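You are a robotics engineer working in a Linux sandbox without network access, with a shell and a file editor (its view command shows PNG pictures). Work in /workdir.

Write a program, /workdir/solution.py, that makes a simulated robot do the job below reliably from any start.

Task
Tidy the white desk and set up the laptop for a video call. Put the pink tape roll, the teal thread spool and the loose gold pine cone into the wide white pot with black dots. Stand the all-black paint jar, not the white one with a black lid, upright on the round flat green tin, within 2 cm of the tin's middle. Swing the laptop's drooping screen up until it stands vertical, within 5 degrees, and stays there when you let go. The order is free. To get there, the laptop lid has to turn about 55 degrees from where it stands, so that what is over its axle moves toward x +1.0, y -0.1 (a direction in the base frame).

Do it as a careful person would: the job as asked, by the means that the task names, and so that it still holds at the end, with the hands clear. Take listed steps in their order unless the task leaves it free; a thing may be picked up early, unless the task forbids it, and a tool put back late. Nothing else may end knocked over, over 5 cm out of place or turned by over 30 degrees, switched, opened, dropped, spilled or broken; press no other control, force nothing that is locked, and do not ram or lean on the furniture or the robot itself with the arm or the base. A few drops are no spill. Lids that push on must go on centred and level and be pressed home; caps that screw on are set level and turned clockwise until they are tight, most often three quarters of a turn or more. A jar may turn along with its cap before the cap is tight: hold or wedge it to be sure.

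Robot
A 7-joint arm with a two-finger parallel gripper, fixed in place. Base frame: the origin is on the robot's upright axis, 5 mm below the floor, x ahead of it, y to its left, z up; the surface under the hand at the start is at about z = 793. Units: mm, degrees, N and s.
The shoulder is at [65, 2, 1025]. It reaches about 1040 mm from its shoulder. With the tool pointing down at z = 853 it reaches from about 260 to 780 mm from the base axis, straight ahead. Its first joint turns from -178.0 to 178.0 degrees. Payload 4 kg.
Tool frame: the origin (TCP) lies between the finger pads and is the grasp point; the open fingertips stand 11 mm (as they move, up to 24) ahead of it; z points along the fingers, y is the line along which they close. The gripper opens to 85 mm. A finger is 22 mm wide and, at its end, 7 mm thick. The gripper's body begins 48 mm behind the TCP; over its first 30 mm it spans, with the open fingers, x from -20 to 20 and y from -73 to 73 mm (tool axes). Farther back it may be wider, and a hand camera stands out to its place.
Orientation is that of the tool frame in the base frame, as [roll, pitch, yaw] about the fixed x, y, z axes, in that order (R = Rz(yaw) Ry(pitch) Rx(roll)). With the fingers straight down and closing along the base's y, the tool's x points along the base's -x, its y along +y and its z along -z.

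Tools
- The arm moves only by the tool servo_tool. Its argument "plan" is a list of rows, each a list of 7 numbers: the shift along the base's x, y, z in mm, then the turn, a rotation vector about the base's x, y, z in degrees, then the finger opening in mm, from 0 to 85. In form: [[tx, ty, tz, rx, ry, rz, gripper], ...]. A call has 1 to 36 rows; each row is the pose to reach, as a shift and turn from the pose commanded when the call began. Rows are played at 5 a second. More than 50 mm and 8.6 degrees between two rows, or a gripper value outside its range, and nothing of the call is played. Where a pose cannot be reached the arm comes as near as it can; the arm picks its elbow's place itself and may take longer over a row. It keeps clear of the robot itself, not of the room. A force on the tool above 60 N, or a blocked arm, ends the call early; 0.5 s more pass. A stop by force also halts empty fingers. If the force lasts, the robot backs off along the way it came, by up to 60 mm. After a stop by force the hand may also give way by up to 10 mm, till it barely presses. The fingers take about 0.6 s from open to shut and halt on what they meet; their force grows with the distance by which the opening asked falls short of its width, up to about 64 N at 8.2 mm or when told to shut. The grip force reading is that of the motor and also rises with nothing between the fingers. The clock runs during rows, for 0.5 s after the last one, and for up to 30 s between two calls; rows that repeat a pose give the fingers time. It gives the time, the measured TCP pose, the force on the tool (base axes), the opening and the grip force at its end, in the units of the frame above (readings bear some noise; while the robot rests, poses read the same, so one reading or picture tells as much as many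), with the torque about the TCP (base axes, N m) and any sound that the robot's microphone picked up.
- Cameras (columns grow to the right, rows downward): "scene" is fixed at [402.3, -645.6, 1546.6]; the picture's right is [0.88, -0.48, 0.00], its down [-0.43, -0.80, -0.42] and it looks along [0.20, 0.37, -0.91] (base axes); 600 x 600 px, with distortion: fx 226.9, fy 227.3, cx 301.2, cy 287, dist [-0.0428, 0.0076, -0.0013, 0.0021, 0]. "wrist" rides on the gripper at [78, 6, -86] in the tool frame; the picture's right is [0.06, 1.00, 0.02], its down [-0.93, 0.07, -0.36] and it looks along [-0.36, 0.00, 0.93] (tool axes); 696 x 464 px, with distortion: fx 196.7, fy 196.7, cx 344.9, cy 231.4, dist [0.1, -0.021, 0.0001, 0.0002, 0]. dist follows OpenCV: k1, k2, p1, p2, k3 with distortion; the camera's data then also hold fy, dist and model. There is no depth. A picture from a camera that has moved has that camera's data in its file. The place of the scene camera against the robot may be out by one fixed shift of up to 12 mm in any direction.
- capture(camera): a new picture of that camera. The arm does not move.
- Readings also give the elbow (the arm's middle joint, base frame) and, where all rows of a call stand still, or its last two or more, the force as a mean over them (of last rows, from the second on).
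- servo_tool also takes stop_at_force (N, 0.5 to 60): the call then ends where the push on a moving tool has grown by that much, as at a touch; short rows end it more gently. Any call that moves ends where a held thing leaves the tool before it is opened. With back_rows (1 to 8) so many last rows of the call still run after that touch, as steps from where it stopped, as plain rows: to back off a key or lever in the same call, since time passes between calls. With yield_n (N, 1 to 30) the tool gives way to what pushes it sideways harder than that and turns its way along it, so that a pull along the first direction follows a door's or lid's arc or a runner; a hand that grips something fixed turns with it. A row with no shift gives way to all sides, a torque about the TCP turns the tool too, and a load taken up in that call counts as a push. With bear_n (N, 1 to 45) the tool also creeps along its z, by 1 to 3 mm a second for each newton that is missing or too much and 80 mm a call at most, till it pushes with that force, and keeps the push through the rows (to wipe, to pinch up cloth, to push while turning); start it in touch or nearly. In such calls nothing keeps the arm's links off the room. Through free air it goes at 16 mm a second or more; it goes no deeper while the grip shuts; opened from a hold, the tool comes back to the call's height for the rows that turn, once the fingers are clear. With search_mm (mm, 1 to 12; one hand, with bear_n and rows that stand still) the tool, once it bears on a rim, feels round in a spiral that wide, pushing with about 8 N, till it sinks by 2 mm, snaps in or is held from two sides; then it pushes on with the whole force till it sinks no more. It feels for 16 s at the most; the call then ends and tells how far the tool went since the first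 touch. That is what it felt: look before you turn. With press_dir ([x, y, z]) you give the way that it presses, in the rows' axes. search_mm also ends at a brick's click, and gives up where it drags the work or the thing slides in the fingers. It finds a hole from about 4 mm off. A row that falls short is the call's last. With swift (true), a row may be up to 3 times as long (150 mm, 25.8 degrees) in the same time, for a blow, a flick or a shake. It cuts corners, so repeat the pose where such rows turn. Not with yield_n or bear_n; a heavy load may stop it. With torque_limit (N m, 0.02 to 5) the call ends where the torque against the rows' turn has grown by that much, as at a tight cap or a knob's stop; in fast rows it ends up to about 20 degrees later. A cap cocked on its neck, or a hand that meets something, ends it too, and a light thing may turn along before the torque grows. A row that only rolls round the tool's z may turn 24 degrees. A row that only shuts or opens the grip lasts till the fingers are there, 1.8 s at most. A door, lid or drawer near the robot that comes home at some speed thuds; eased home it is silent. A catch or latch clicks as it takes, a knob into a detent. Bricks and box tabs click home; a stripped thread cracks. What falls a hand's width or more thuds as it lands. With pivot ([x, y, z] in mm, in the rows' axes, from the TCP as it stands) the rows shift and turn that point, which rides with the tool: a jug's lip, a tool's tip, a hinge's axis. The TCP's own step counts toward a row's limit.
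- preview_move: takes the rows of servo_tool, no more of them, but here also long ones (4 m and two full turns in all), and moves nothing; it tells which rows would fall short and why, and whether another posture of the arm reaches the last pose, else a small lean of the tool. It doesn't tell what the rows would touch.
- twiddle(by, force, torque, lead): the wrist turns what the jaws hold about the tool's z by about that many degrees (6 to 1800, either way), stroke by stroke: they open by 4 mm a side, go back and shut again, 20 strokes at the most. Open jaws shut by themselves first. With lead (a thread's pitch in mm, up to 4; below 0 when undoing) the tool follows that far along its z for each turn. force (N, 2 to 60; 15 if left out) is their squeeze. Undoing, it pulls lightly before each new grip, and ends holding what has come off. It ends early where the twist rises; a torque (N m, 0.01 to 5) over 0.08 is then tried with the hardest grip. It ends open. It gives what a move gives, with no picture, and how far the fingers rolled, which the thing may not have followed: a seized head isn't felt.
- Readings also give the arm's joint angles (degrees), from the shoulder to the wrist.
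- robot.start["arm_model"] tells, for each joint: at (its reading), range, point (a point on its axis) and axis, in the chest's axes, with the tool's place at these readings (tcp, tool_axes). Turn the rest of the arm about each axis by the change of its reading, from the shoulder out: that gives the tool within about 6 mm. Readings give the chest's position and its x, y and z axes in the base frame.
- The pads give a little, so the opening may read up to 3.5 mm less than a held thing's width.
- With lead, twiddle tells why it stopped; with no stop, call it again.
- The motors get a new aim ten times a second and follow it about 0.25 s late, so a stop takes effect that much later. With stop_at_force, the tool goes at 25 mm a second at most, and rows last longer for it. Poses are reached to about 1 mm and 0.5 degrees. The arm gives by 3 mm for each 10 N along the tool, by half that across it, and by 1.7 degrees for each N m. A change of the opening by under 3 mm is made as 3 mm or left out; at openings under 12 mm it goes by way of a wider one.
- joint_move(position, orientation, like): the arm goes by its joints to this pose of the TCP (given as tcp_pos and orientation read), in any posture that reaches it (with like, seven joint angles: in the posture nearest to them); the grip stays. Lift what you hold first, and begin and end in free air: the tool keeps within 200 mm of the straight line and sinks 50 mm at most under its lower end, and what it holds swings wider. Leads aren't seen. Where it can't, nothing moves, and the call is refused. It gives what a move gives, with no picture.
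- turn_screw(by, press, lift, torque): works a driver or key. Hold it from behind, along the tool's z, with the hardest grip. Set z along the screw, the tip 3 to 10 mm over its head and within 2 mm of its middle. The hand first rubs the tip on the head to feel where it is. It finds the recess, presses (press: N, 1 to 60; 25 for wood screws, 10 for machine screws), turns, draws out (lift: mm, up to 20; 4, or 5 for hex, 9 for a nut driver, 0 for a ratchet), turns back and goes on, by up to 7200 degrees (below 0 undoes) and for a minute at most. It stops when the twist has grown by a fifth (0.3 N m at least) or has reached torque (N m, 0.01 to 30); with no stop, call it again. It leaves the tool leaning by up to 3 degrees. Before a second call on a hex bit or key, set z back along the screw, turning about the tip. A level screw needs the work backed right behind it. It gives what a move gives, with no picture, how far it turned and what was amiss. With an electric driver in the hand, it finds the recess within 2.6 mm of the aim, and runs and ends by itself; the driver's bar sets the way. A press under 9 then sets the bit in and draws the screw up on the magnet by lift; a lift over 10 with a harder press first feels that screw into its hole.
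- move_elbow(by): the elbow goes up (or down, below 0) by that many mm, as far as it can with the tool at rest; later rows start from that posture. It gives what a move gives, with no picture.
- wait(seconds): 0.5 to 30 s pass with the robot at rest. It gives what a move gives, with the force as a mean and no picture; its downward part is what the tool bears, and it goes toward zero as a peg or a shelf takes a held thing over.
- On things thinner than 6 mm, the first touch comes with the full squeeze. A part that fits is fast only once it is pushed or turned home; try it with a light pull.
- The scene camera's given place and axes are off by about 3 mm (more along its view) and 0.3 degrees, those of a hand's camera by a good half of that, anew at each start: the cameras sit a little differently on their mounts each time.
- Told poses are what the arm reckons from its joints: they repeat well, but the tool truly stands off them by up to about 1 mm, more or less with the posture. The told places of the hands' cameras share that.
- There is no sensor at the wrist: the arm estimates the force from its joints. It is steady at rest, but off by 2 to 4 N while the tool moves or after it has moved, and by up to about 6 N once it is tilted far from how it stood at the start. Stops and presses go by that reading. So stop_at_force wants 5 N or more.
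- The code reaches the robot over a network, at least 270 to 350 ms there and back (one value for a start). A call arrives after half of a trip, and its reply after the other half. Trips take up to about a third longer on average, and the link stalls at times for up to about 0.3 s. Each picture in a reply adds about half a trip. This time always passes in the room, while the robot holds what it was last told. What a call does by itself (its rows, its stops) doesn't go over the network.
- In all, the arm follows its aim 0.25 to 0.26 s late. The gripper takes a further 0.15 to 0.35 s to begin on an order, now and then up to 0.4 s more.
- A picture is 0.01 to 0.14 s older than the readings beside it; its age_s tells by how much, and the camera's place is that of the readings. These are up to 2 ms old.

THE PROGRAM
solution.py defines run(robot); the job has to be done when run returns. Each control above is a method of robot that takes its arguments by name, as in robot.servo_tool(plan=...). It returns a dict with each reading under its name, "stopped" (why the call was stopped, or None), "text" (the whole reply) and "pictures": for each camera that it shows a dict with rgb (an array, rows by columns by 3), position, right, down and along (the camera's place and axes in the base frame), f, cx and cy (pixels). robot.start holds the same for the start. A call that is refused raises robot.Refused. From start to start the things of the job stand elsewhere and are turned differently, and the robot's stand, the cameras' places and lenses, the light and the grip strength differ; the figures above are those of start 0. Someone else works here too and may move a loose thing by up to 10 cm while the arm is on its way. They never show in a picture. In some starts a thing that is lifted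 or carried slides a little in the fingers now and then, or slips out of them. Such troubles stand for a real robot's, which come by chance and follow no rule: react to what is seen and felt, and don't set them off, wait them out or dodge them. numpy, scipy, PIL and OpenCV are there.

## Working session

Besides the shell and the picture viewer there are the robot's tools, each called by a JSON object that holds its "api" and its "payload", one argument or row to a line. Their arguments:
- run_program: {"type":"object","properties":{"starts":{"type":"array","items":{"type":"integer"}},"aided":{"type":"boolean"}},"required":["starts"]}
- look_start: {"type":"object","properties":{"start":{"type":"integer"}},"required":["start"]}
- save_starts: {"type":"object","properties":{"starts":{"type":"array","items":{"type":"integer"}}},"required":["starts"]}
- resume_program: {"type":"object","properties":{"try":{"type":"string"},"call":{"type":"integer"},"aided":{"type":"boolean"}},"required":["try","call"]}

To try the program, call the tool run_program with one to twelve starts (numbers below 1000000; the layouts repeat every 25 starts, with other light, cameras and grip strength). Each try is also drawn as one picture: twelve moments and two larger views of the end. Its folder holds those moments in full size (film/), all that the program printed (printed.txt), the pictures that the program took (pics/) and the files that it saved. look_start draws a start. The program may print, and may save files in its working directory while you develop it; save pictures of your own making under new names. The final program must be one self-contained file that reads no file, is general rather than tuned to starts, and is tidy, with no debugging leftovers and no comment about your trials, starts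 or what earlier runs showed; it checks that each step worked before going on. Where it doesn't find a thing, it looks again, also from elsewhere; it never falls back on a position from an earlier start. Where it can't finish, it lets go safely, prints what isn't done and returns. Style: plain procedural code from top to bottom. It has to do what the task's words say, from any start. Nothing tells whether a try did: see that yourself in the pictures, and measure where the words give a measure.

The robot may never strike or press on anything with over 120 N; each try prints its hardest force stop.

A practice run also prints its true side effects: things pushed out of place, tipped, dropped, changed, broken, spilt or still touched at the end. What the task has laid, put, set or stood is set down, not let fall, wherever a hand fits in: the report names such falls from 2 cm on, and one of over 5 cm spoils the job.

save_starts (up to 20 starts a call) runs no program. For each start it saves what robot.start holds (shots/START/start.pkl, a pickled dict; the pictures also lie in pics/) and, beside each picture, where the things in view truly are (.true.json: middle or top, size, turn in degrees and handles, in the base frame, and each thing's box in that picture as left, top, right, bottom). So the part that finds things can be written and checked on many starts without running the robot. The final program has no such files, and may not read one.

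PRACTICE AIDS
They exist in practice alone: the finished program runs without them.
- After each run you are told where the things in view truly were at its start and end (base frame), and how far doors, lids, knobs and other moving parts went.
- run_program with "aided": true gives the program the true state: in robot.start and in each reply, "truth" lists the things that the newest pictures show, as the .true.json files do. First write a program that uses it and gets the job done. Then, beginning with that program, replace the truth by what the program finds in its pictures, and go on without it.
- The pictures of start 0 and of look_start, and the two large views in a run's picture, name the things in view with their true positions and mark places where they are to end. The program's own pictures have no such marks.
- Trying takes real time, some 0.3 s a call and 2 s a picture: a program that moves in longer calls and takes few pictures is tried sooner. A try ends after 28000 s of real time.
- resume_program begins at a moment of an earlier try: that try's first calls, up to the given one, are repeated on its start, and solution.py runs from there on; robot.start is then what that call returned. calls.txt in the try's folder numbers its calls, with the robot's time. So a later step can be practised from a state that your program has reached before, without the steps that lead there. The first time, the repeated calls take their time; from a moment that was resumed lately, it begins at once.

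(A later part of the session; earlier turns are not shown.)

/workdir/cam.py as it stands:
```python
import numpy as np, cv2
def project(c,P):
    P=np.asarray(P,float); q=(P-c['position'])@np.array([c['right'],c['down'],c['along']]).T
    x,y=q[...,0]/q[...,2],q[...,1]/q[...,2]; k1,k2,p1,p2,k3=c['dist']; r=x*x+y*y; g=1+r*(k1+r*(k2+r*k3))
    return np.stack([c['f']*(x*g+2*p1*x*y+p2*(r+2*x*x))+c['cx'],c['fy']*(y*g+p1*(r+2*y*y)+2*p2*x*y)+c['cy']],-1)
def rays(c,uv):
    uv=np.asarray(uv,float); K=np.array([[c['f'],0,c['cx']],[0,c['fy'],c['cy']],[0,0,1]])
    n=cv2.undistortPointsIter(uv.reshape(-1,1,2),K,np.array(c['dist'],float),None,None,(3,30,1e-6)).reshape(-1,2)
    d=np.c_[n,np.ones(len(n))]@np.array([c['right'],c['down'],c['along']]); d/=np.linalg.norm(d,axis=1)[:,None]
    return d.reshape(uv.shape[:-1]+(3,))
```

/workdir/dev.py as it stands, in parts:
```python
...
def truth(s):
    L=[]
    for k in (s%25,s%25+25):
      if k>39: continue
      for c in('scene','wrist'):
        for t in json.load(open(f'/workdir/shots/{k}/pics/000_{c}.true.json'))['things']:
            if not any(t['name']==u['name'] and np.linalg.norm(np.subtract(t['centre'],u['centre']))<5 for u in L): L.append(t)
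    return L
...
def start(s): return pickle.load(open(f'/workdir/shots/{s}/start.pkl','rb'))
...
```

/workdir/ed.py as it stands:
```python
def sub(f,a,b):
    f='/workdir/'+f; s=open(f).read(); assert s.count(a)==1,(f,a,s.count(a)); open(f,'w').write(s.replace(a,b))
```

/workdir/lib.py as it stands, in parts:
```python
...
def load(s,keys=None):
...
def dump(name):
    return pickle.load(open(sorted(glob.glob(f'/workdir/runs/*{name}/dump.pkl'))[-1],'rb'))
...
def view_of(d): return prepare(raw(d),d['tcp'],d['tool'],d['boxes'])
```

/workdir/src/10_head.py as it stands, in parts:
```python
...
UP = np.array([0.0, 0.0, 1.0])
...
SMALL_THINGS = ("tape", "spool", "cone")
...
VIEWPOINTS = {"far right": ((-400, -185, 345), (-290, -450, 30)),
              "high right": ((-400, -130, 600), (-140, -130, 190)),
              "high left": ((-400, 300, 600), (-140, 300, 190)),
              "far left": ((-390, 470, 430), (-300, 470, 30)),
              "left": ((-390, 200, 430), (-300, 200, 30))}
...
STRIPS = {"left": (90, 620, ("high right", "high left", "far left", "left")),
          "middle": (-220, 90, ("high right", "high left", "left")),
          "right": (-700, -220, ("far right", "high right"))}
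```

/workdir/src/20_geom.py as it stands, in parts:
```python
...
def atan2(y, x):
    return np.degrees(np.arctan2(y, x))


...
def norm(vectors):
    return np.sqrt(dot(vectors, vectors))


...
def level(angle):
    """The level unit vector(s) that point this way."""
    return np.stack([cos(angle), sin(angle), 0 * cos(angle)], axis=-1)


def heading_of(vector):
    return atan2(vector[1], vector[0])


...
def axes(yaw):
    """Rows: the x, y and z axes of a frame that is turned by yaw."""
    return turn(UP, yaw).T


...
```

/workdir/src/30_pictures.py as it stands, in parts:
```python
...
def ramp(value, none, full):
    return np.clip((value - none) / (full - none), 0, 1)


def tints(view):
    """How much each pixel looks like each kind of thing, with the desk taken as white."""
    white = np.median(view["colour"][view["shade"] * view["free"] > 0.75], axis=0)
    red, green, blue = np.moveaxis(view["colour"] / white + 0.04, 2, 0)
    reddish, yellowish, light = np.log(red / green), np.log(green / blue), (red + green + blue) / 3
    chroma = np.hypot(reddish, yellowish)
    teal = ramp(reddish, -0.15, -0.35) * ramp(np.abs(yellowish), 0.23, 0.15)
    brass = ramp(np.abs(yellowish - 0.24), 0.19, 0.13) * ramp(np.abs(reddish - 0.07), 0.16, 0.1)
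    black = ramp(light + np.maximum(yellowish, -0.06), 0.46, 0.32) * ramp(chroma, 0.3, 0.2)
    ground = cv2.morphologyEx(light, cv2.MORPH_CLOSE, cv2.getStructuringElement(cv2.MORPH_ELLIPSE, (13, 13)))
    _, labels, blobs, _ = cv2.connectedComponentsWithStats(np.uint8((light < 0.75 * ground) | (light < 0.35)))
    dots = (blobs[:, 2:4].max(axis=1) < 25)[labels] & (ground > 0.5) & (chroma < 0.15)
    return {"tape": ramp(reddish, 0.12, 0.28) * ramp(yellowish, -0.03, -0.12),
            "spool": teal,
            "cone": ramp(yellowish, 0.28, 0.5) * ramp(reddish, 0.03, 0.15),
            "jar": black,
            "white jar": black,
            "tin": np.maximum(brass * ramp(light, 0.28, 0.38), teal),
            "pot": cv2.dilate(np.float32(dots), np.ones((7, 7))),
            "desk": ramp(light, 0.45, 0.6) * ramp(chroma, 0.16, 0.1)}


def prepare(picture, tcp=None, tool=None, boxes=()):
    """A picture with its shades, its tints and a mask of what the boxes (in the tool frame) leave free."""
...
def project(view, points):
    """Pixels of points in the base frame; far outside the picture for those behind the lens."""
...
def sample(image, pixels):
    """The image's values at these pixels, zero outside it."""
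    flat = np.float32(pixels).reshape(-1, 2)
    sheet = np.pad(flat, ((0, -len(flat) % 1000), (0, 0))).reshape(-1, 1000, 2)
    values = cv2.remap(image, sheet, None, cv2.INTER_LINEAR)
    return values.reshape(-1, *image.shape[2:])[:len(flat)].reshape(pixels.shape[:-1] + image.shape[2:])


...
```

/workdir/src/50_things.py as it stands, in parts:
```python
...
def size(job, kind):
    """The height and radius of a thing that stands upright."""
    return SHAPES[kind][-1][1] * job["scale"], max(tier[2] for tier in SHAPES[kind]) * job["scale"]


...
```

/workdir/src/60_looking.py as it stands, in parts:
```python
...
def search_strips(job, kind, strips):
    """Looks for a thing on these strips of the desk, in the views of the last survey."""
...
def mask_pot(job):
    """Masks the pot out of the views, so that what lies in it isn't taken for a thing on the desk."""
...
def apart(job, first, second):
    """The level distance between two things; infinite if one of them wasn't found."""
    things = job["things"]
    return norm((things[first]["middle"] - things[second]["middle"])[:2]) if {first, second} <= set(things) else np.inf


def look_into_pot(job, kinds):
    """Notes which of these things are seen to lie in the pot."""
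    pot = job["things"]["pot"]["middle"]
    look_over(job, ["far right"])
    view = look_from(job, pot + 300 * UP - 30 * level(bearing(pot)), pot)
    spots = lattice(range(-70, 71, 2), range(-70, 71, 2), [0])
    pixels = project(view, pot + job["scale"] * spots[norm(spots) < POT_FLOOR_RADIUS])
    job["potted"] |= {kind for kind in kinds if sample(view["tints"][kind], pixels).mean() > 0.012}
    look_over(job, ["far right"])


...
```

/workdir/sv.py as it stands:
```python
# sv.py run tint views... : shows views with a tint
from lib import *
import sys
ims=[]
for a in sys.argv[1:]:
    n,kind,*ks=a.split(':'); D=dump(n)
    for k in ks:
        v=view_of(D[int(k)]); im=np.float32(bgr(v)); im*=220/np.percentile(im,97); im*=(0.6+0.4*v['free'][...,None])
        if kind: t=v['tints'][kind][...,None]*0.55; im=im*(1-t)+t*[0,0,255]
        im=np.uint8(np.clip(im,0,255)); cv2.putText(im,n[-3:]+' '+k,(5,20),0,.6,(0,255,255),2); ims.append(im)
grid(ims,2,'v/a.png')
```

```bash
cd /workdir && python sv.py start305:tin:59:60 start305::59:60; for f in runs/*/log.txt; do echo -n "$(echo $f | cut -d/ -f2 | sed 's/_start/:/') "; grep "spot tin" $f | sed -E 's/.*\] (0\.[0-9]+) .*/\1/' | awk '{if(NR==1)a=$1; b=$1} END{print a, b}'; done | awk 'NF>1' | tr '\n' ';'
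```

```text
027:211 0.81 0.81;027:228 0.79 0.79;028:211 0.81 0.43;028:228 0.78 0.33;029:250 0.80 0.57;029:255 0.79 0.52;029:260 0.77 0.52;029:270 0.83 0.58;030:251 0.84 0.65;030:252 0.77 0.60;030:253 0.79 0.53;030:254 0.83 0.57;030:258 0.82 0.57;030:259 0.82 0.50;030:271 0.81 0.55;030:274 0.76 0.43;051:251 0.81 0.64;051:254 0.84 0.57;051:260 0.81 0.44;051:271 0.80 0.54;051:305 0.39 0.19;051:308 0.83 0.58;
```

View /workdir/v/a.png

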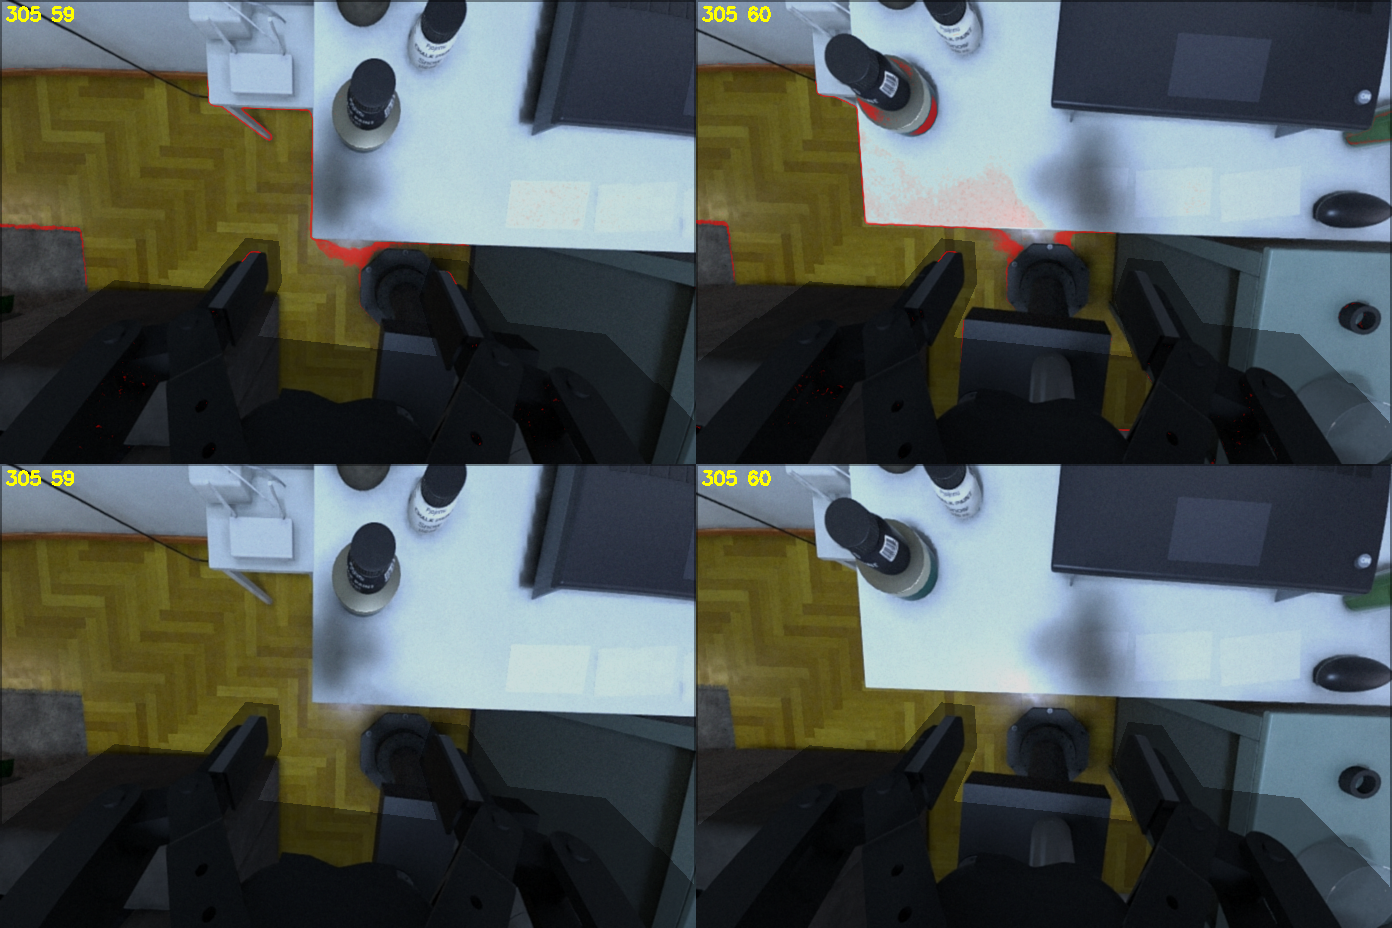

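```bash
cd /workdir && cat > t30.py <<'E'
from lib import *
def chans(v):
    white = np.median(v["colour"][v["shade"] * v["free"] > 0.75], axis=0)
    r,g,b = np.moveaxis(v["colour"] / white + 0.04, 2, 0)
    return np.log(r/g),np.log(g/b),(r+g+b)/3,white
for f in sorted(glob.glob('runs/*/dump.pkl')):
    D=pickle.load(open(f,'rb'))
    ks=[i for i,d in enumerate(D) if 'survey' in d['who']]
    if len(ks)<6: continue
    J=D[ks[5]]['job']; T=J['things']
    if 'tin' not in T: continue
    out=f.split('/')[1]
    for k in ks[3:4]:
        v=view_of(D[k]); R,Y,L,w=chans(v)
        out+=' w %.2f %.2f'%(np.log(w[0]/w[1]),np.log(w[1]/w[2]))
        P=T['tin']['middle']+UP*size(J,'tin')[0]/2+np.vstack([r*level(np.arange(0,360,20)) for r in (15,25,35,42)])
        px=project(v,P)
        out+=' | tin '+' '.join('%.2f/%.2f'%tuple(np.percentile(sample(np.float32(c),px),[15,85])) for c in (R,Y,L))
        if 'cone' in T:
            P=T['cone']['middle']+np.vstack([r*level(np.arange(0,360,20)) for r in (3,8,14)]); px=project(v,P)
            out+=' | cone '+' '.join('%.2f'%np.median(sample(np.float32(c),px)) for c in (R,Y,L))
    print(out)
E
python t30.py
```

```text
028_start211 w -0.17 -0.08 | tin 0.02/0.03 0.13/0.16 0.44/0.63 | cone 0.34 0.94 0.38
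028_start228 w -0.05 -0.15 | tin 0.04/0.05 0.13/0.18 0.40/0.53 | cone 0.29 0.78 0.44
029_start250 w -0.12 -0.17 | tin 0.03/0.04 0.15/0.18 0.52/0.71 | cone 0.26 1.06 0.36
029_start255 w -0.20 -0.11 | tin 0.02/0.04 0.14/0.16 0.44/0.61 | cone 0.30 0.87 0.37
029_start260 w -0.19 -0.14 | tin 0.03/0.04 0.10/0.13 0.56/0.93 | cone 0.29 1.18 0.40
029_start270 w -0.20 -0.08 | tin 0.05/0.07 0.13/0.17 0.47/0.64 | cone 0.33 0.96 0.39
030_start251 w -0.12 -0.11 | tin 0.04/0.06 0.11/0.14 0.51/0.67 | cone 0.31 0.81 0.37
030_start252 w -0.19 -0.18 | tin 0.03/0.04 0.11/0.13 0.47/0.63 | cone 0.30 0.96 0.43
030_start253 w -0.23 -0.11 | tin 0.02/0.03 0.11/0.15 0.56/0.82 | cone 0.22 1.09 0.48
030_start254 w -0.05 -0.10 | tin 0.05/0.07 0.12/0.15 0.44/0.59 | cone 0.35 0.93 0.35
030_start258 w -0.13 -0.07 | tin 0.05/0.07 0.14/0.16 0.44/0.60 | cone 0.33 1.07 0.32
030_start259 w -0.14 -0.04 | tin 0.03/0.04 0.11/0.15 0.48/0.73 | cone 0.26 1.00 0.39
030_start271 w -0.14 -0.16 | tin 0.03/0.05 0.12/0.16 0.47/0.68 | cone 0.24 1.11 0.36
030_start274 w -0.19 -0.04 | tin 0.03/0.05 0.11/0.13 0.55/0.84 | cone 0.26 0.91 0.39
051_start251 w -0.12 -0.09 | tin 0.04/0.05 0.09/0.12 0.50/0.62 | cone 0.32 0.81 0.36
051_start254 w -0.05 -0.11 | tin 0.04/0.07 0.13/0.16 0.45/0.59 | cone 0.34 0.91 0.35
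051_start260 w -0.19 -0.14 | tin 0.03/0.05 0.10/0.13 0.55/0.93 | cone 0.29 1.17 0.41
051_start271 w -0.14 -0.15 | tin 0.03/0.05 0.12/0.16 0.47/0.67 | cone 0.24 1.08 0.37
051_start305 w -0.15 -0.02 | tin 0.04/0.05 -0.02/0.01 0.51/0.68 | cone 0.30 0.76 0.39
051_start308 w -0.22 -0.16 | tin 0.02/0.03 0.14/0.17 0.45/0.63 | cone 0.29 1.11 0.31
```

{"api": "save_starts", "payload": {
  "starts": [1000,1001,1002,1003,1004,1005,1006,1007,1008,1009,1010,1011,1012,1013,1014,1015,1016,1017,1018,1019]
}}

```text
shots/1000: start.pkl, pics/000_scene.true.json, pics/000_wrist.true.json
shots/1001: start.pkl, pics/000_scene.true.json, pics/000_wrist.true.json
shots/1002: start.pkl, pics/000_scene.true.json, pics/000_wrist.true.json
shots/1003: start.pkl, pics/000_scene.true.json, pics/000_wrist.true.json
shots/1004: start.pkl, pics/000_scene.true.json, pics/000_wrist.true.json
shots/1005: start.pkl, pics/000_scene.true.json, pics/000_wrist.true.json
shots/1006: start.pkl, pics/000_scene.true.json, pics/000_wrist.true.json
shots/1007: start.pkl, pics/000_scene.true.json, pics/000_wrist.true.json
shots/1008: start.pkl, pics/000_scene.true.json, pics/000_wrist.true.json
shots/1009: start.pkl, pics/000_scene.true.json, pics/000_wrist.true.json
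shots/1010: start.pkl, pics/000_scene.true.json, pics/000_wrist.true.json
shots/1011: start.pkl, pics/000_scene.true.json, pics/000_wrist.true.json
shots/1012: start.pkl, pics/000_scene.true.json, pics/000_wrist.true.json
shots/1013: start.pkl, pics/000_scene.true.json, pics/000_wrist.true.json
shots/1014: start.pkl, pics/000_scene.true.json, pics/000_wrist.true.json
shots/1015: start.pkl, pics/000_scene.true.json, pics/000_wrist.true.json
shots/1016: start.pkl, pics/000_scene.true.json, pics/000_wrist.true.json
shots/1017: start.pkl, pics/000_scene.true.json, pics/000_wrist.true.json
shots/1018: start.pkl, pics/000_scene.true.json, pics/000_wrist.true.json
shots/1019: start.pkl, pics/000_scene.true.json, pics/000_wrist.true.json
```

```bash
cd /workdir && ls shots | tr '\n' ' '; ls -R shots/3 | head -20; cat dev.py | head -40; python - <<'E'
import json,glob
f=glob.glob('shots/3/**/*wrist*.true.json',recursive=True)[0]; d=json.load(open(f)); d=d if isinstance(d,list) else d.get('things')
print([t['name'] for t in d if isinstance(t,dict)]); print([t for t in d if isinstance(t,dict)][0])
E
```

```text
0 1 10 1000 1001 1002 1003 1004 1005 1006 1007 1008 1009 1010 1011 1012 1013 1014 1015 1016 1017 1018 1019 11 12 13 14 15 16 17 18 19 2 20 21 22 23 24 25 26 27 28 29 3 30 31 32 33 34 35 36 37 38 39 4 5 6 7 8 9 shots/3:
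pics
start.pkl

shots/3/pics:
000_scene.json
000_scene.png
000_scene.true.json
000_wrist.json
000_wrist.png
000_wrist.true.json
import json,pickle,numpy as np,cv2
from cam import *
np.set_printoptions(suppress=True,precision=1,linewidth=200)
def truth(s):
    L=[]
    for k in (s%25,s%25+25):
      if k>39: continue
      for c in('scene','wrist'):
        for t in json.load(open(f'/workdir/shots/{k}/pics/000_{c}.true.json'))['things']:
            if not any(t['name']==u['name'] and np.linalg.norm(np.subtract(t['centre'],u['centre']))<5 for u in L): L.append(t)
    return L
def frame(L):
    lid=[t for t in L if t['name']=='laptop lid'][0]; tin=[t for t in L if t['name']=='wax tin'][0]
    z=tin['foot_top_z'][0]; pot=[t for t in L if t['name']=='polka dot pot'][0]
    sc=(sum(pot['size'])+sum(tin['size']))/(157+154+132+108*2+48)
    ay=np.array(lid['axis']);ay/=np.linalg.norm(ay); ax=np.cross(ay,[0,0,1]); R=np.array([ax,ay,[0,0,1]])
    o=np.array(lid['pivot']);o[2]=z
    return o,R,sc
def start(s): return pickle.load(open(f'/workdir/shots/{s}/start.pkl','rb'))
def tri(obs):
    A=np.zeros((3,3));b=np.zeros(3);Ls=[]
    for s,uv in obs.items():
        c=start(s)['pictures']['scene'];o,R,sc=frame(truth(s))
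        d=R@rays(c,uv);p=R@(c['position']-o)/sc;M=np.eye(3)-np.outer(d,d);A+=M;b+=M@p;Ls.append((M,p))
    x=np.linalg.solve(A,b);return x,np.array([np.linalg.norm(M@(x-p)) for M,p in Ls])
import glob
def views(s): return pickle.load(open(sorted(glob.glob(f'/workdir/runs/*_start{s}/views.pkl'))[-1],'rb'))
def grid(ims,n,path):
    ims=list(ims)
    while len(ims)%n: ims.append(ims[0]*0)
    cv2.imwrite(path,np.vstack([np.hstack(ims[i:i+n]) for i in range(0,len(ims),n)]))
def bgr(c): return c['rgb'][:,:,::-1].copy()
def pic(path):
    c=json.load(open(path.replace('.png','.json'))); c['rgb']=cv2.imread(path)[:,:,::-1].copy()
    for k in('position','right','down','along'): c[k]=np.array(c[k])
    return c
def plane_view(c,o,ex,ey,xs,ys):
    X,Y=np.meshgrid(xs,ys);P=o+X[...,None]*ex+Y[...,None]*ey;uv=project(c,P).astype(np.float32)
    q=(P-c['position']);ok=(q@c['along'])>0.4*np.linalg.norm(q,axis=-1);uv[~ok]=-1
    return cv2.remap(bgr(c),uv[...,0],uv[...,1],cv2.INTER_CUBIC)
['paper tape roll', 'polka dot pot', 'thread spool', 'pine cone', 'chalk paint pot', 'wax tin', 'laptop lid', 'laptop power key', 'laptop', 'laptop riser', 'note slip', 'note slip', 'acrylic paint bottle', 'note slip', 'acrylic paint bottle', 'acrylic paint bottle']
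{'name': 'paper tape roll', 'centre': [242.0, 314.0, 793.0], 'size': [48.0, 48.0, 16.0], 'yaw': -56.0, 'tilt': 0, 'foot_top_z': [785.0, 801.0], 'box': [404, 81, 429, 110]}
```

```bash
cd /workdir && cat > t31.py <<'E'
from lib import *
import json,os
def chans(v):
    white = np.median(v["colour"][v["shade"] * v["free"] > 0.75], axis=0)
    r,g,b = np.moveaxis(v["colour"] / white + 0.04, 2, 0)
    return np.float32(np.dstack([np.log(r/g),np.log(g/b),(r+g+b)/3]))
S={}
for s in sorted(map(int,os.listdir('shots'))):
    st=dev.start(s); R=Rotation.from_euler('xyz',st['orientation'],degrees=True).as_matrix()
    v=prepare(st['pictures']['wrist'],np.array(st['tcp_pos']),R,[[(-22,-80,-90),(22,80,-40)],[(-15,33,-45),(15,64,14)],[(-15,-64,-45),(15,-33,14)]]); C=chans(v)
    T=json.load(open(f'shots/{s}/pics/000_wrist.true.json'))['things']
    lid=[t for t in dev.truth(s) if t['name']=='laptop lid'][0]; A=axes(atan2(-lid['axis'][0],lid['axis'][1]))
    for t in T:
        c=np.array(t['centre']); h=t['size'][2]; r=t['size'][0]/2; to=heading_of(v['eye']-c); ring=level(np.arange(0,360,20)); side=level(to+np.arange(-40,41,10))
        steep=norm((v['eye']-c)[:2])>150
        Q={'wax tin':[('tintop',c+UP*h/2+np.vstack([k*r*ring for k in(.3,.5,.75)]))]+steep*[('tinside',c-UP*h/5+r*.98*side)],
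           'paper tape roll':[('tape',c+UP*h/2+.82*r*ring)],'pine cone':[('cone',c+np.vstack([k*ring for k in(3,8,14)]))],
           'thread spool':steep*[('spool',c+r*side*.8)],'chalk paint pot':int((A@(c-lid['pivot']))[0]<-180)*[('jartop',c+UP*h/2+10*ring)]}.get(t['name'],[])
        for n,P in Q:
            px=project(v,P)
            if sample(v['free'],px).min()>.5: S.setdefault(n,[]).append([*np.median(sample(C,px),axis=0),s])
np.set_printoptions(precision=2)
for n,a in S.items():
    a=np.array(a); print(n,len(a))
    for k,l in enumerate('RYL'):
        o=np.argsort(a[:,k]); print('  ',l,a[o[:4],k],'%.2f'%np.median(a[:,k]),a[o[-4:],k],a[o[[0,1,-2,-1]],3].astype(int))
E
python t31.py
```

```text
Traceback (most recent call last):
  File "/workdir/t31.py", line 16, in <module>
    Q={'wax tin':[('tintop',c+UP*h/2+np.vstack([k*r*ring for k in(.3,.5,.75)]))]+steep*[('tinside',c-UP*h/5+r*.98*side)],
                                                                                 ~~~~~^~~~~~~~~~~~~~~~~~~~~~~~~~~~~~~~~~
TypeError: can't multiply sequence by non-int of type 'numpy.bool'
```

```bash
cd /workdir && sed -i "s/steep=norm((v\['eye'\]-c)\[:2\])>150/steep=int(norm((v['eye']-c)[:2])>150)/" t31.py && python t31.py
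```

```text
Traceback (most recent call last):
  File "/workdir/t31.py", line 14, in <module>
    c=np.array(t['centre']); h=t['size'][2]; r=t['size'][0]/2; to=heading_of(v['eye']-c); ring=level(np.arange(0,360,20)); side=level(to+np.arange(-40,41,10))
                               ~^^^^^^^^
KeyError: 'size'
```

```bash
cd /workdir && sed -i "s/    for t in T:/    for t in [t for t in T if 'size' in t]:/" t31.py && python t31.py
```

```text
tape 68
   R [-0.08 -0.04 -0.04 -0.03] 0.36 [0.44 0.45 0.47 0.49] [1008 1019   29    4]
   Y [-0.26 -0.23 -0.23 -0.22] -0.16 [-0.03 -0.03 -0.02 -0.01] [  12   29   15 1008]
   L [0.2  0.23 0.24 0.26] 0.87 [1.07 1.11 1.12 1.17] [  15    1 1010    2]
spool 45
   R [-1.05 -0.98 -0.96 -0.95] -0.85 [-0.59 -0.54 -0.53 -0.51] [  14 1008    7    0]
   Y [-0.11 -0.08 -0.08 -0.07] -0.01 [0.06 0.06 0.06 0.09] [1004   22    9   21]
   L [0.21 0.23 0.23 0.27] 0.39 [0.49 0.49 0.51 0.57] [ 4 14 22  2]
cone 59
   R [0.2  0.21 0.23 0.23] 0.28 [0.36 0.36 0.36 0.4 ] [  22 1006   25    2]
   Y [0.71 0.77 0.78 0.79] 0.96 [1.22 1.27 1.28 1.32] [22 21 38 33]
   L [0.19 0.21 0.21 0.22] 0.33 [0.43 0.44 0.44 0.44] [36 30 26 22]
jartop 55
   R [-0.06 -0.06 -0.05 -0.05] -0.02 [0.02 0.02 0.03 0.11] [1009   36   16    2]
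   Y [-0.19 -0.12 -0.11 -0.1 ] -0.05 [0.   0.02 0.02 0.02] [  12   30 1008    2]
   L [0.16 0.18 0.18 0.18] 0.30 [0.38 0.38 0.4  0.45] [1011   36    6 1016]
tintop 40
   R [0.02 0.03 0.03 0.03] 0.05 [0.07 0.08 0.1  0.12] [35 22 16  2]
   Y [0.04 0.1  0.12 0.13] 0.17 [0.22 0.22 0.23 0.24] [  12   22   16 1012]
   L [0.4  0.4  0.44 0.45] 0.53 [0.62 0.67 0.69 0.7 ] [1013   25   35    2]
tinside 55
   R [-0.8  -0.77 -0.75 -0.74] -0.37 [-0.13 -0.12 -0.08 -0.05] [   2 1008 1013   13]
   Y [-0.13 -0.03 -0.02 -0.01] 0.04 [0.1  0.1  0.11 0.14] [12 22  4  9]
   L [0.16 0.18 0.2  0.25] 0.33 [0.51 0.52 0.6  0.63] [  25    4 1007   13]
```

```bash
cd /workdir && cat > t32.py <<'E'
from lib import *
import os
def rep(n,v):
    raw=np.float32(v['rgb']); m=v['shade']*v['free']>.75
    clip=(cv2.blur(raw,(3,3)).max(axis=2)>250)
    return n,np.median(raw[m],axis=0).astype(int).tolist(),round(float(clip[m].mean()),2)
O=[]
for s in sorted(map(int,os.listdir('shots'))):
    st=dev.start(s); R=Rotation.from_euler('xyz',st['orientation'],degrees=True).as_matrix()
    O.append(rep(s,prepare(st['pictures']['wrist'],np.array(st['tcp_pos']),R,[[(-22,-80,-90),(22,80,-40)]])))
print(sorted(O,key=lambda o:-o[2])[:8]); print(sorted(O,key=lambda o:max(o[1]))[:3])
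O=[]
for f in sorted(glob.glob('runs/*/dump.pkl')):
    D=pickle.load(open(f,'rb'))
    if len(D)>20: O.append(max((rep((f.split('/')[1],k),view_of(D[k])) for k in (3,4,5,6,7)),key=lambda o:o[2]))
print(sorted(O,key=lambda o:-o[2])[:8])
D=dump('start305'); print([rep(k,view_of(D[k])) for k in (54,55,56,57,58,59,60)])
E
python t32.py
```

```text
[(12, [211, 249, 254], 0.76), (22, [191, 234, 254], 0.6), (30, [205, 236, 254], 0.57), (17, [197, 239, 251], 0.49), (1012, [215, 219, 248], 0.47), (1016, [184, 204, 231], 0.35), (1017, [173, 206, 234], 0.34), (1007, [195, 221, 236], 0.31)]
[(2, [119, 142, 152], 0.0), (9, [136, 151, 160], 0.0), (1000, [143, 156, 160], 0.0)]
[(('051_start305', 6), [211, 244, 255], 0.83), (('030_start259', 6), [226, 253, 254], 0.74), (('030_start252', 6), [183, 223, 255], 0.73), (('029_start260', 7), [179, 217, 249], 0.48), (('030_start274', 6), [192, 233, 242], 0.39), (('030_start253', 6), [160, 207, 238], 0.3), (('030_start251', 7), [187, 211, 242], 0.26), (('051_start251', 7), [187, 211, 242], 0.26)]
[(54, [228, 254, 255], 0.91), (55, [211, 244, 254], 0.71), (56, [175, 201, 238], 0.31), (57, [182, 207, 241], 0.39), (58, [172, 199, 233], 0.22), (59, [208, 241, 254], 0.82), (60, [207, 238, 254], 0.82)]
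```

```bash
cd /workdir && cp -r src src_v2 && python - <<'E'
from ed import sub
sub('src/30_pictures.py','''def tints(view):
    """How much each pixel looks like each kind of thing, with the desk taken as white."""
    white = np.median(view["colour"][view["shade"] * view["free"] > 0.75], axis=0)
    red, green, blue = np.moveaxis(view["colour"] / white + 0.04, 2, 0)
''','''def balance(view):
    """The colours with the desk taken as white. A burnt-out channel counts as no darker than the others."""
    burnt, desk = cv2.blur(view["rgb"], (3, 3)) > 246, view["shade"] * view["free"] > 0.7
    sound = desk & ~burnt.any(axis=2)
    cast = np.median(view["colour"][sound if sound.sum() > 500 else desk], axis=0)
    colour = view["colour"] / cast / np.max(np.median(view["colour"][desk], axis=0) / cast)
    return np.maximum(colour, np.where(burnt, colour.max(axis=2)[..., None], colour).min(axis=2)[..., None])


def tints(view):
    """How much each pixel looks like each kind of thing."""
    red, green, blue = np.moveaxis(balance(view) + 0.04, 2, 0)
''')
for f in('t30.py','t31.py'):
    sub(f,'v["colour"] / white + 0.04','balance(v) + 0.04')
E
python t31.py; python t30.py | cut -c1-12,27-
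```

```text
tape 68
   R [-0.06 -0.05 -0.05 -0.03] 0.36 [0.45 0.46 0.47 0.49] [1019   10   29    4]
   Y [-0.23 -0.23 -0.22 -0.21] -0.17 [-0.03 -0.03 -0.03 -0.02] [  29   25 1019   15]
   L [0.2  0.24 0.25 0.27] 0.91 [1.16 1.19 1.19 1.24] [  15    1 1008   16]
spool 45
   R [-1.06 -0.97 -0.96 -0.96] -0.86 [-0.59 -0.53 -0.53 -0.51] [  14 1018    7    0]
   Y [-0.11 -0.08 -0.08 -0.07] -0.01 [0.06 0.06 0.06 0.08] [1004 1011   36   21]
   L [0.21 0.24 0.25 0.28] 0.41 [0.5  0.52 0.53 0.57] [ 4 14  9  2]
cone 59
   R [0.2  0.2  0.23 0.23] 0.28 [0.36 0.36 0.37 0.42] [  22 1006    4    2]
   Y [0.73 0.78 0.78 0.8 ] 0.97 [1.23 1.3  1.31 1.34] [22 21 38 33]
   L [0.2  0.21 0.22 0.23] 0.33 [0.44 0.45 0.45 0.46] [  36   30   26 1007]
jartop 55
   R [-0.07 -0.06 -0.06 -0.05] -0.02 [0.02 0.02 0.03 0.12] [1009   36 1011    2]
   Y [-0.1  -0.1  -0.09 -0.09] -0.05 [-0.    0.    0.01  0.02] [30 28 16  2]
   L [0.16 0.18 0.18 0.19] 0.31 [0.39 0.4  0.4  0.48] [1011   25    6 1016]
tintop 40
   R [0.02 0.03 0.03 0.03] 0.05 [0.09 0.09 0.09 0.14] [1016   22   20    2]
   Y [0.13 0.13 0.13 0.14] 0.17 [0.22 0.22 0.23 0.23] [  22 1003   38 1012]
   L [0.41 0.42 0.46 0.46] 0.56 [0.68 0.7  0.7  0.72] [  25 1013   28    2]
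tinside 55
   R [-0.79 -0.76 -0.74 -0.74] -0.37 [-0.13 -0.12 -0.09 -0.05] [   2   38 1013   13]
   Y [-0.03 -0.03 -0.01 -0.01] 0.04 [0.1  0.1  0.11 0.13] [  12 1016    4    9]
   L [0.16 0.19 0.21 0.25] 0.35 [0.54 0.55 0.63 0.64] [  25    4 1007   13]
028_start211 | tin 0.02/0.03 0.13/0.17 0.45/0.64 | cone 0.34 0.95 0.38
028_start228 | tin 0.04/0.06 0.14/0.18 0.41/0.53 | cone 0.29 0.79 0.44
029_start250 | tin 0.03/0.04 0.15/0.17 0.53/0.72 | cone 0.27 1.05 0.36
029_start255 | tin 0.02/0.04 0.14/0.16 0.45/0.62 | cone 0.30 0.87 0.37
029_start260 | tin 0.03/0.04 0.11/0.13 0.57/0.94 | cone 0.29 1.18 0.40
029_start270 | tin 0.05/0.07 0.13/0.17 0.48/0.65 | cone 0.33 0.96 0.40
030_start251 | tin 0.03/0.05 0.14/0.17 0.50/0.66 | cone 0.30 0.84 0.37
030_start252 | tin 0.02/0.03 0.14/0.16 0.48/0.65 | cone 0.29 0.99 0.44
030_start253 | tin 0.02/0.04 0.11/0.15 0.60/0.87 | cone 0.22 1.10 0.51
030_start254 | tin 0.04/0.07 0.13/0.15 0.45/0.59 | cone 0.35 0.94 0.36
030_start258 | tin 0.05/0.07 0.14/0.16 0.44/0.61 | cone 0.33 1.07 0.32
030_start259 | tin 0.02/0.04 0.13/0.17 0.48/0.73 | cone 0.26 1.02 0.39
030_start271 | tin 0.03/0.05 0.12/0.16 0.48/0.68 | cone 0.24 1.11 0.36
030_start274 | tin 0.03/0.04 0.10/0.13 0.55/0.85 | cone 0.26 0.90 0.40
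051_start251 | tin 0.03/0.05 0.15/0.17 0.49/0.61 | cone 0.31 0.85 0.35
051_start254 | tin 0.04/0.07 0.14/0.16 0.46/0.60 | cone 0.34 0.91 0.36
051_start260 | tin 0.03/0.05 0.10/0.14 0.55/0.93 | cone 0.29 1.18 0.41
051_start271 | tin 0.03/0.05 0.12/0.16 0.47/0.68 | cone 0.24 1.08 0.37
051_start305 | tin 0.03/0.04 0.11/0.13 0.49/0.66 | cone 0.29 0.87 0.38
051_start308 | tin 0.02/0.03 0.14/0.17 0.46/0.64 | cone 0.29 1.11 0.31
```

```bash
cd /workdir && python - <<'E'
from ed import sub
sub('src/30_pictures.py','ramp(np.abs(yellowish - 0.24), 0.19, 0.13)','ramp(np.abs(yellowish - 0.225), 0.185, 0.125)')
E
cat > t33.py <<'E'
# replays the first and last survey of each dump with the present code
from lib import *
import sys
from multiprocessing import Pool
def one(f):
    D=pickle.load(open(f,'rb')); ks=[i for i,d in enumerate(D) if 'survey' in d['who'] and 'look_into_pot' not in d['who']]
    if len(ks)<10: return
    out=f.split('/')[1][2:].replace('_start',':')
    for grp in (ks[:5],ks[-5:]):
        J=D[grp[0]]['job']; J['views']=dict(zip(VIEWPOINTS,[view_of(D[k]) for k in grp])); S={}
        import lib
        def sp(job,views,kind,points,f=spot):
            r=f(job,views,kind,points); S[kind]=max(S.get(kind,0),r['score']); return r
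        lib.spot=sp
        search_strips(J,'pot',['right'])
        if 'pot' in J['things']: mask_pot(J)
        for kind in ("tin","jar","white jar")+SMALL_THINGS: search_strips(J,kind,STRIPS if kind in SMALL_THINGS else ['left'])
        out+=' | '+' '.join('%2d'%(100*S[k]) for k in S)
    return out+' %.0f'%apart(J,'jar','tin')
print('pot tin jar wj tape spool cone')
for o in Pool(4).map(one,sorted(glob.glob('runs/%s*/dump.pkl'%(sys.argv[1:] or [''])[0]))):
    if o: print(o)
E
nproc; python t33.py
```

```text
2
pot tin jar wj tape spool cone
8:211 | 45 84 67 80 76 47 81 | 44 60 78 80 10  8 26 4
8:228 | 41 82 69 76 73 36 80 | 41 51 76 75  0 11 33 5
9:250 | 16 81 66 77 63 40 73 | 57 59 75 32  0 12 20 3
9:255 | 24 81 68 74 60 46 76 | 42 55 76 38  0 13 25 4
9:260 | 43 80 64 81 74 49 80 | 47 55 79 80  8  5 13 1
9:270 | 12 84 69 77 74 37 78 | 41 60 76 49  0  7 18 1
0:251 | 29 86 68 61 78 49 75 | 28 66 80 69 14  9 26 2
0:252 | 43 83 57 75 74 40 77 | 44 64 77 75  0 10 28 2
0:253 | 48 80 67 77 78 46 82 | 43 56 80 77  0 10 32 3
0:254 | 34 85 79 74 73 40 78 | 28 62 73 51  0 14 18 3
0:258 | 54 84 76 79 80 55 80 | 44 61 85 77  0 11 26 2
0:259 | 50 79 77 82 79 49 81 | 51 55 81 82  0 12 24 2
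0:271 | 53 82 55 81 76 50 81 | 50 60 86 80  0 14 23 3
0:274 | 58 79 62 77 67 43 76 | 59 50 81 77 24  6 23 2
1:251 | 26 86 70 63 79 49 76 | 26 66 82 68 14 12 26 6
1:254 | 32 84 77 75 72 40 78 | 33 60 79 74  0  8 22 2
1:260 | 54 83 65 81 76 51 81 | 56 56 81 81 20  5 12 1
1:271 | 52 83 57 81 76 50 82 | 53 60 86 78  0 15 21 2
1:305 | 47 83 66 76 70 51 81 | 34 60 76 63  0 17 30 6
1:308 | 49 85 72 75 77 58 79 | 49 62 83 74  0 11 25 2
```

```bash
cd /workdir && for f in runs/029*/log.txt runs/030*/log.txt runs/051*/log.txt; do echo "$(echo $f | cut -d/ -f2 | sed 's/_start/:/') $(grep 'spot pot' $f | sed -E 's/^spot pot \[[^]]*\] 0\.([0-9]+).*/\1/' | tr '\n' ' ') | $(grep 'rings pot' $f | sed -E 's/^rings pot \[[^]]*\] 0\.([0-9]+).*/\1/' | tr '\n' ' ')"; done; grep -m2 'spot pot' runs/029_start270/log.txt
```

```text
029:250 17 12 20 59 60 60 57  | 73 80 76 74 76 90 75 
029:255 25 20 13 49 53 44  | 76 94 79 88 79 69 78 
029:260 45 49 46 44 49  | 82 76 81 88 79 82 81 80 
029:270 12 04 45 51 43 41  | 69 73 71 78 70 79 74 
030:251 30 32 35 47 28  | 78 93 77 78 79 75 79 81 
030:252 43 30 32 42 43  | 66 77 76 74 73 75 73 75 
030:253 51 47 47 46 43  | 76 82 78 74 79 91 80 79 
030:254 33 33 32 30 32 34 35 32 53 29  | 67 68 72 74 70 70 71 70 78 71 70 64 66 
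030:258 55 53 52 50 49 43  | 78 80 84 75 83 76 74 77 78 
030:259 50 49 38 51 51  | 77 82 76 73 77 81 82 81 
030:271 53 51 51 55 51  | 69 87 76 86 73 84 77 77 
030:274 58 49 56 54 61  | 78 91 80 79 77 84 74 76 
051:251 42 24 31 41 28  | 88 93 85 81 83 91 84 84 
051:254 35 34 33 30 33  | 70 77 67 74 74 76 71 70 
051:260 53 55 47 53 57  | 81 76 81 88 83 80 80 81 
051:271 53 51 47 53 55  | 70 90 76 87 69 84 74 76 
051:305 48 46 41 43 47 38 43 52 38  | 76 75 72 81 78 81 76 74 80 79 75 79 
051:308 50 50 47 51 50 50 50  | 72 77 76 82 77 76 75 78 86 74 
spot pot [18, 19] 0.12 [703, -482, 759] [0. 0. 1.] err [177, 59, 1] tilt 0
spot pot [25, 26] 0.04 [509, -553, 759] [0. 0. 1.] err [-17, -12, 1] tilt 0
```

```bash
cd /workdir && for f in runs/02[5-9]*/log.txt runs/030*/log.txt runs/05*/log.txt; do echo "$(echo $f | cut -d/ -f2 | sed 's/_start/:/') $(grep -E '^lid|push_lid.*asked|travel<lever|travel<draw' $f | sed -E 's/.*push_lid.*/!/; s/.*lever_from_front.*/F/; s/.*lever_from_side.*/S/; s/.*lever.*/L/; s/.*draw.*/D/; s/^lid ([0-9.]+) \[(-?[0-9]+),.*/\1[\2]/' | uniq | tail -n +2 | head -17 | tr '\n' ' ')"; done | cut -c1-190
```

```text
026:204 36.3[2] F 43.7[1] F 63.4[-3] D 63.2[-34] S 92.8[-32] 
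026:228 35.1[0] 43.1[1] 51.3[0] 59.4[0] 67.0[0] 74.8[1] 82.6[2] 89.8[2] 89.7[2] 
027:211 35.3[0] 42.1[2] 49.5[3] 56.9[3] 63.4[3] 70.7[3] 78.5[3] 85.3[3] 89.1[4] 89.2[4] 
027:228 35.1[0] 43.3[0] 51.3[-1] 59.4[0] 67.1[0] 75.0[1] 82.8[1] 89.7[2] 89.8[2] 
028:211 38.0[2] F 54.3[2] F 66.0[3] D 56.0[-28] F 65.7[-26] S 91.2[-29] 91.1[-28] 91.3[-29] 92.1[-28] 91.0[-29] 92.2[-29] 91.1[-28] 
028:228 35.1[0] 43.2[0] 51.3[0] 59.5[0] 67.4[0] 75.2[0] 82.9[1] 89.8[2] 89.7[1] 89.6[1] 89.7[2] 89.6[2] 89.7[2] 
029:250 35.3[0] 42.5[0] 48.7[0] 56.4[0] 63.8[-1] 71.2[-2] 78.6[-1] 86.0[-1] 89.7[-1] 89.5[0] 89.7[-1] 89.1[2] 89.2[0] 89.6[-1] 89.2[0] 
029:255 35.7[0] F 44.4[0] F 67.2[-1] D 65.6[-23] S 84.1[-23] S 88.9[-23] 88.8[-22] 88.9[-22] 88.7[-22] 88.3[-22] 89.2[-23] 
029:260 35.4[0] 36.0[3] F 53.8[1] F 63.6[-2] D 55.9[7] F 74.8[-37] S 82.1[-41] S 88.0[-45] 88.1[-45] 87.9[-45] 88.0[-45] 
029:270 35.3[1] F 54.1[1] F 64.9[0] D 64.3[-27] S 89.2[-27] 89.3[-27] 88.6[-26] 88.5[-26] 88.4[-26] 88.6[-26] 
030:251 35.0[0] 35.2[1] F 48.3[12] F 64.3[11] D 64.2[-26] S 88.3[-25] 88.2[-25] 88.3[-25] 88.1[-25] 88.2[-25] 
030:252 42.2[0] 49.0[1] 56.5[0] 64.1[0] 71.7[-1] 79.2[0] 89.9[0] 89.8[0] 89.9[0] 90.0[-1] 89.9[0] 90.0[0] 
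030:253 35.1[0] 35.1[2] F 44.9[2] F 64.4[1] D 63.4[-27] S 88.6[-25] 88.7[-26] 88.6[-25] 
030:254 35.5[0] 35.4[3] F 42.1[21] F 63.3[24] D 62.1[-30] S 79.3[-14] S 79.3[37] S 79.4[51] 79.2[51] D 79.4[50] 
030:258 42.8[0] 50.3[0] 58.4[-1] 66.4[-2] 74.2[-2] 81.9[-2] 89.7[-1] 89.6[-1] 89.4[-1] 89.7[-1] 89.4[-1] 
030:259 35.4[2] F 44.6[4] F 64.8[3] D 64.9[-27] S 89.5[-27] 89.5[-26] 89.5[-27] 89.5[-26] 
030:271 37.0[2] F 46.6[0] F 64.5[-2] D 64.1[-31] S 92.8[-35] 92.5[-35] 92.7[-35] 92.6[-35] 92.7[-35] 
030:274 35.2[0] 35.2[2] F 52.0[2] F 66.0[1] D 64.9[-28] S 88.1[-27] 
051:251 35.2[0] 35.2[1] F 48.2[8] F 63.6[8] D 63.4[-24] S 85.8[-24] S 87.1[-24] 87.2[-24] 87.1[-24] 
051:254 35.5[0] 35.4[4] F 41.4[7] F 62.2[7] D 62.2[-32] S 82.4[-29] S 83.3[-33] S 84.5[-32] S 85.4[-31] S 
051:260 35.3[0] 35.9[4] F 53.2[4] F 63.9[4] S 89.8[-1] 89.9[0] 89.8[0] 90.0[0] 89.9[0] 
051:271 42.7[1] 48.8[11] F 64.2[5] S 91.3[2] 91.0[3] 91.2[2] 91.1[3] 91.2[2] 91.2[3] 
051:305 35.1[0] 43.1[1] 51.6[2] 59.6[4] 67.2[7] 70.8[29] D 70.8[30] D 70.9[29] D 70.8[30] 70.9[30] 70.8[30] 70.9[29] 70.4[30] 
051:308 42.9[0] 50.0[1] 57.6[0] 65.3[-1] 72.1[0] 79.2[0] 89.6[0] 89.4[0] 89.5[0] 89.7[0] 89.4[0] 89.6[0] 
```

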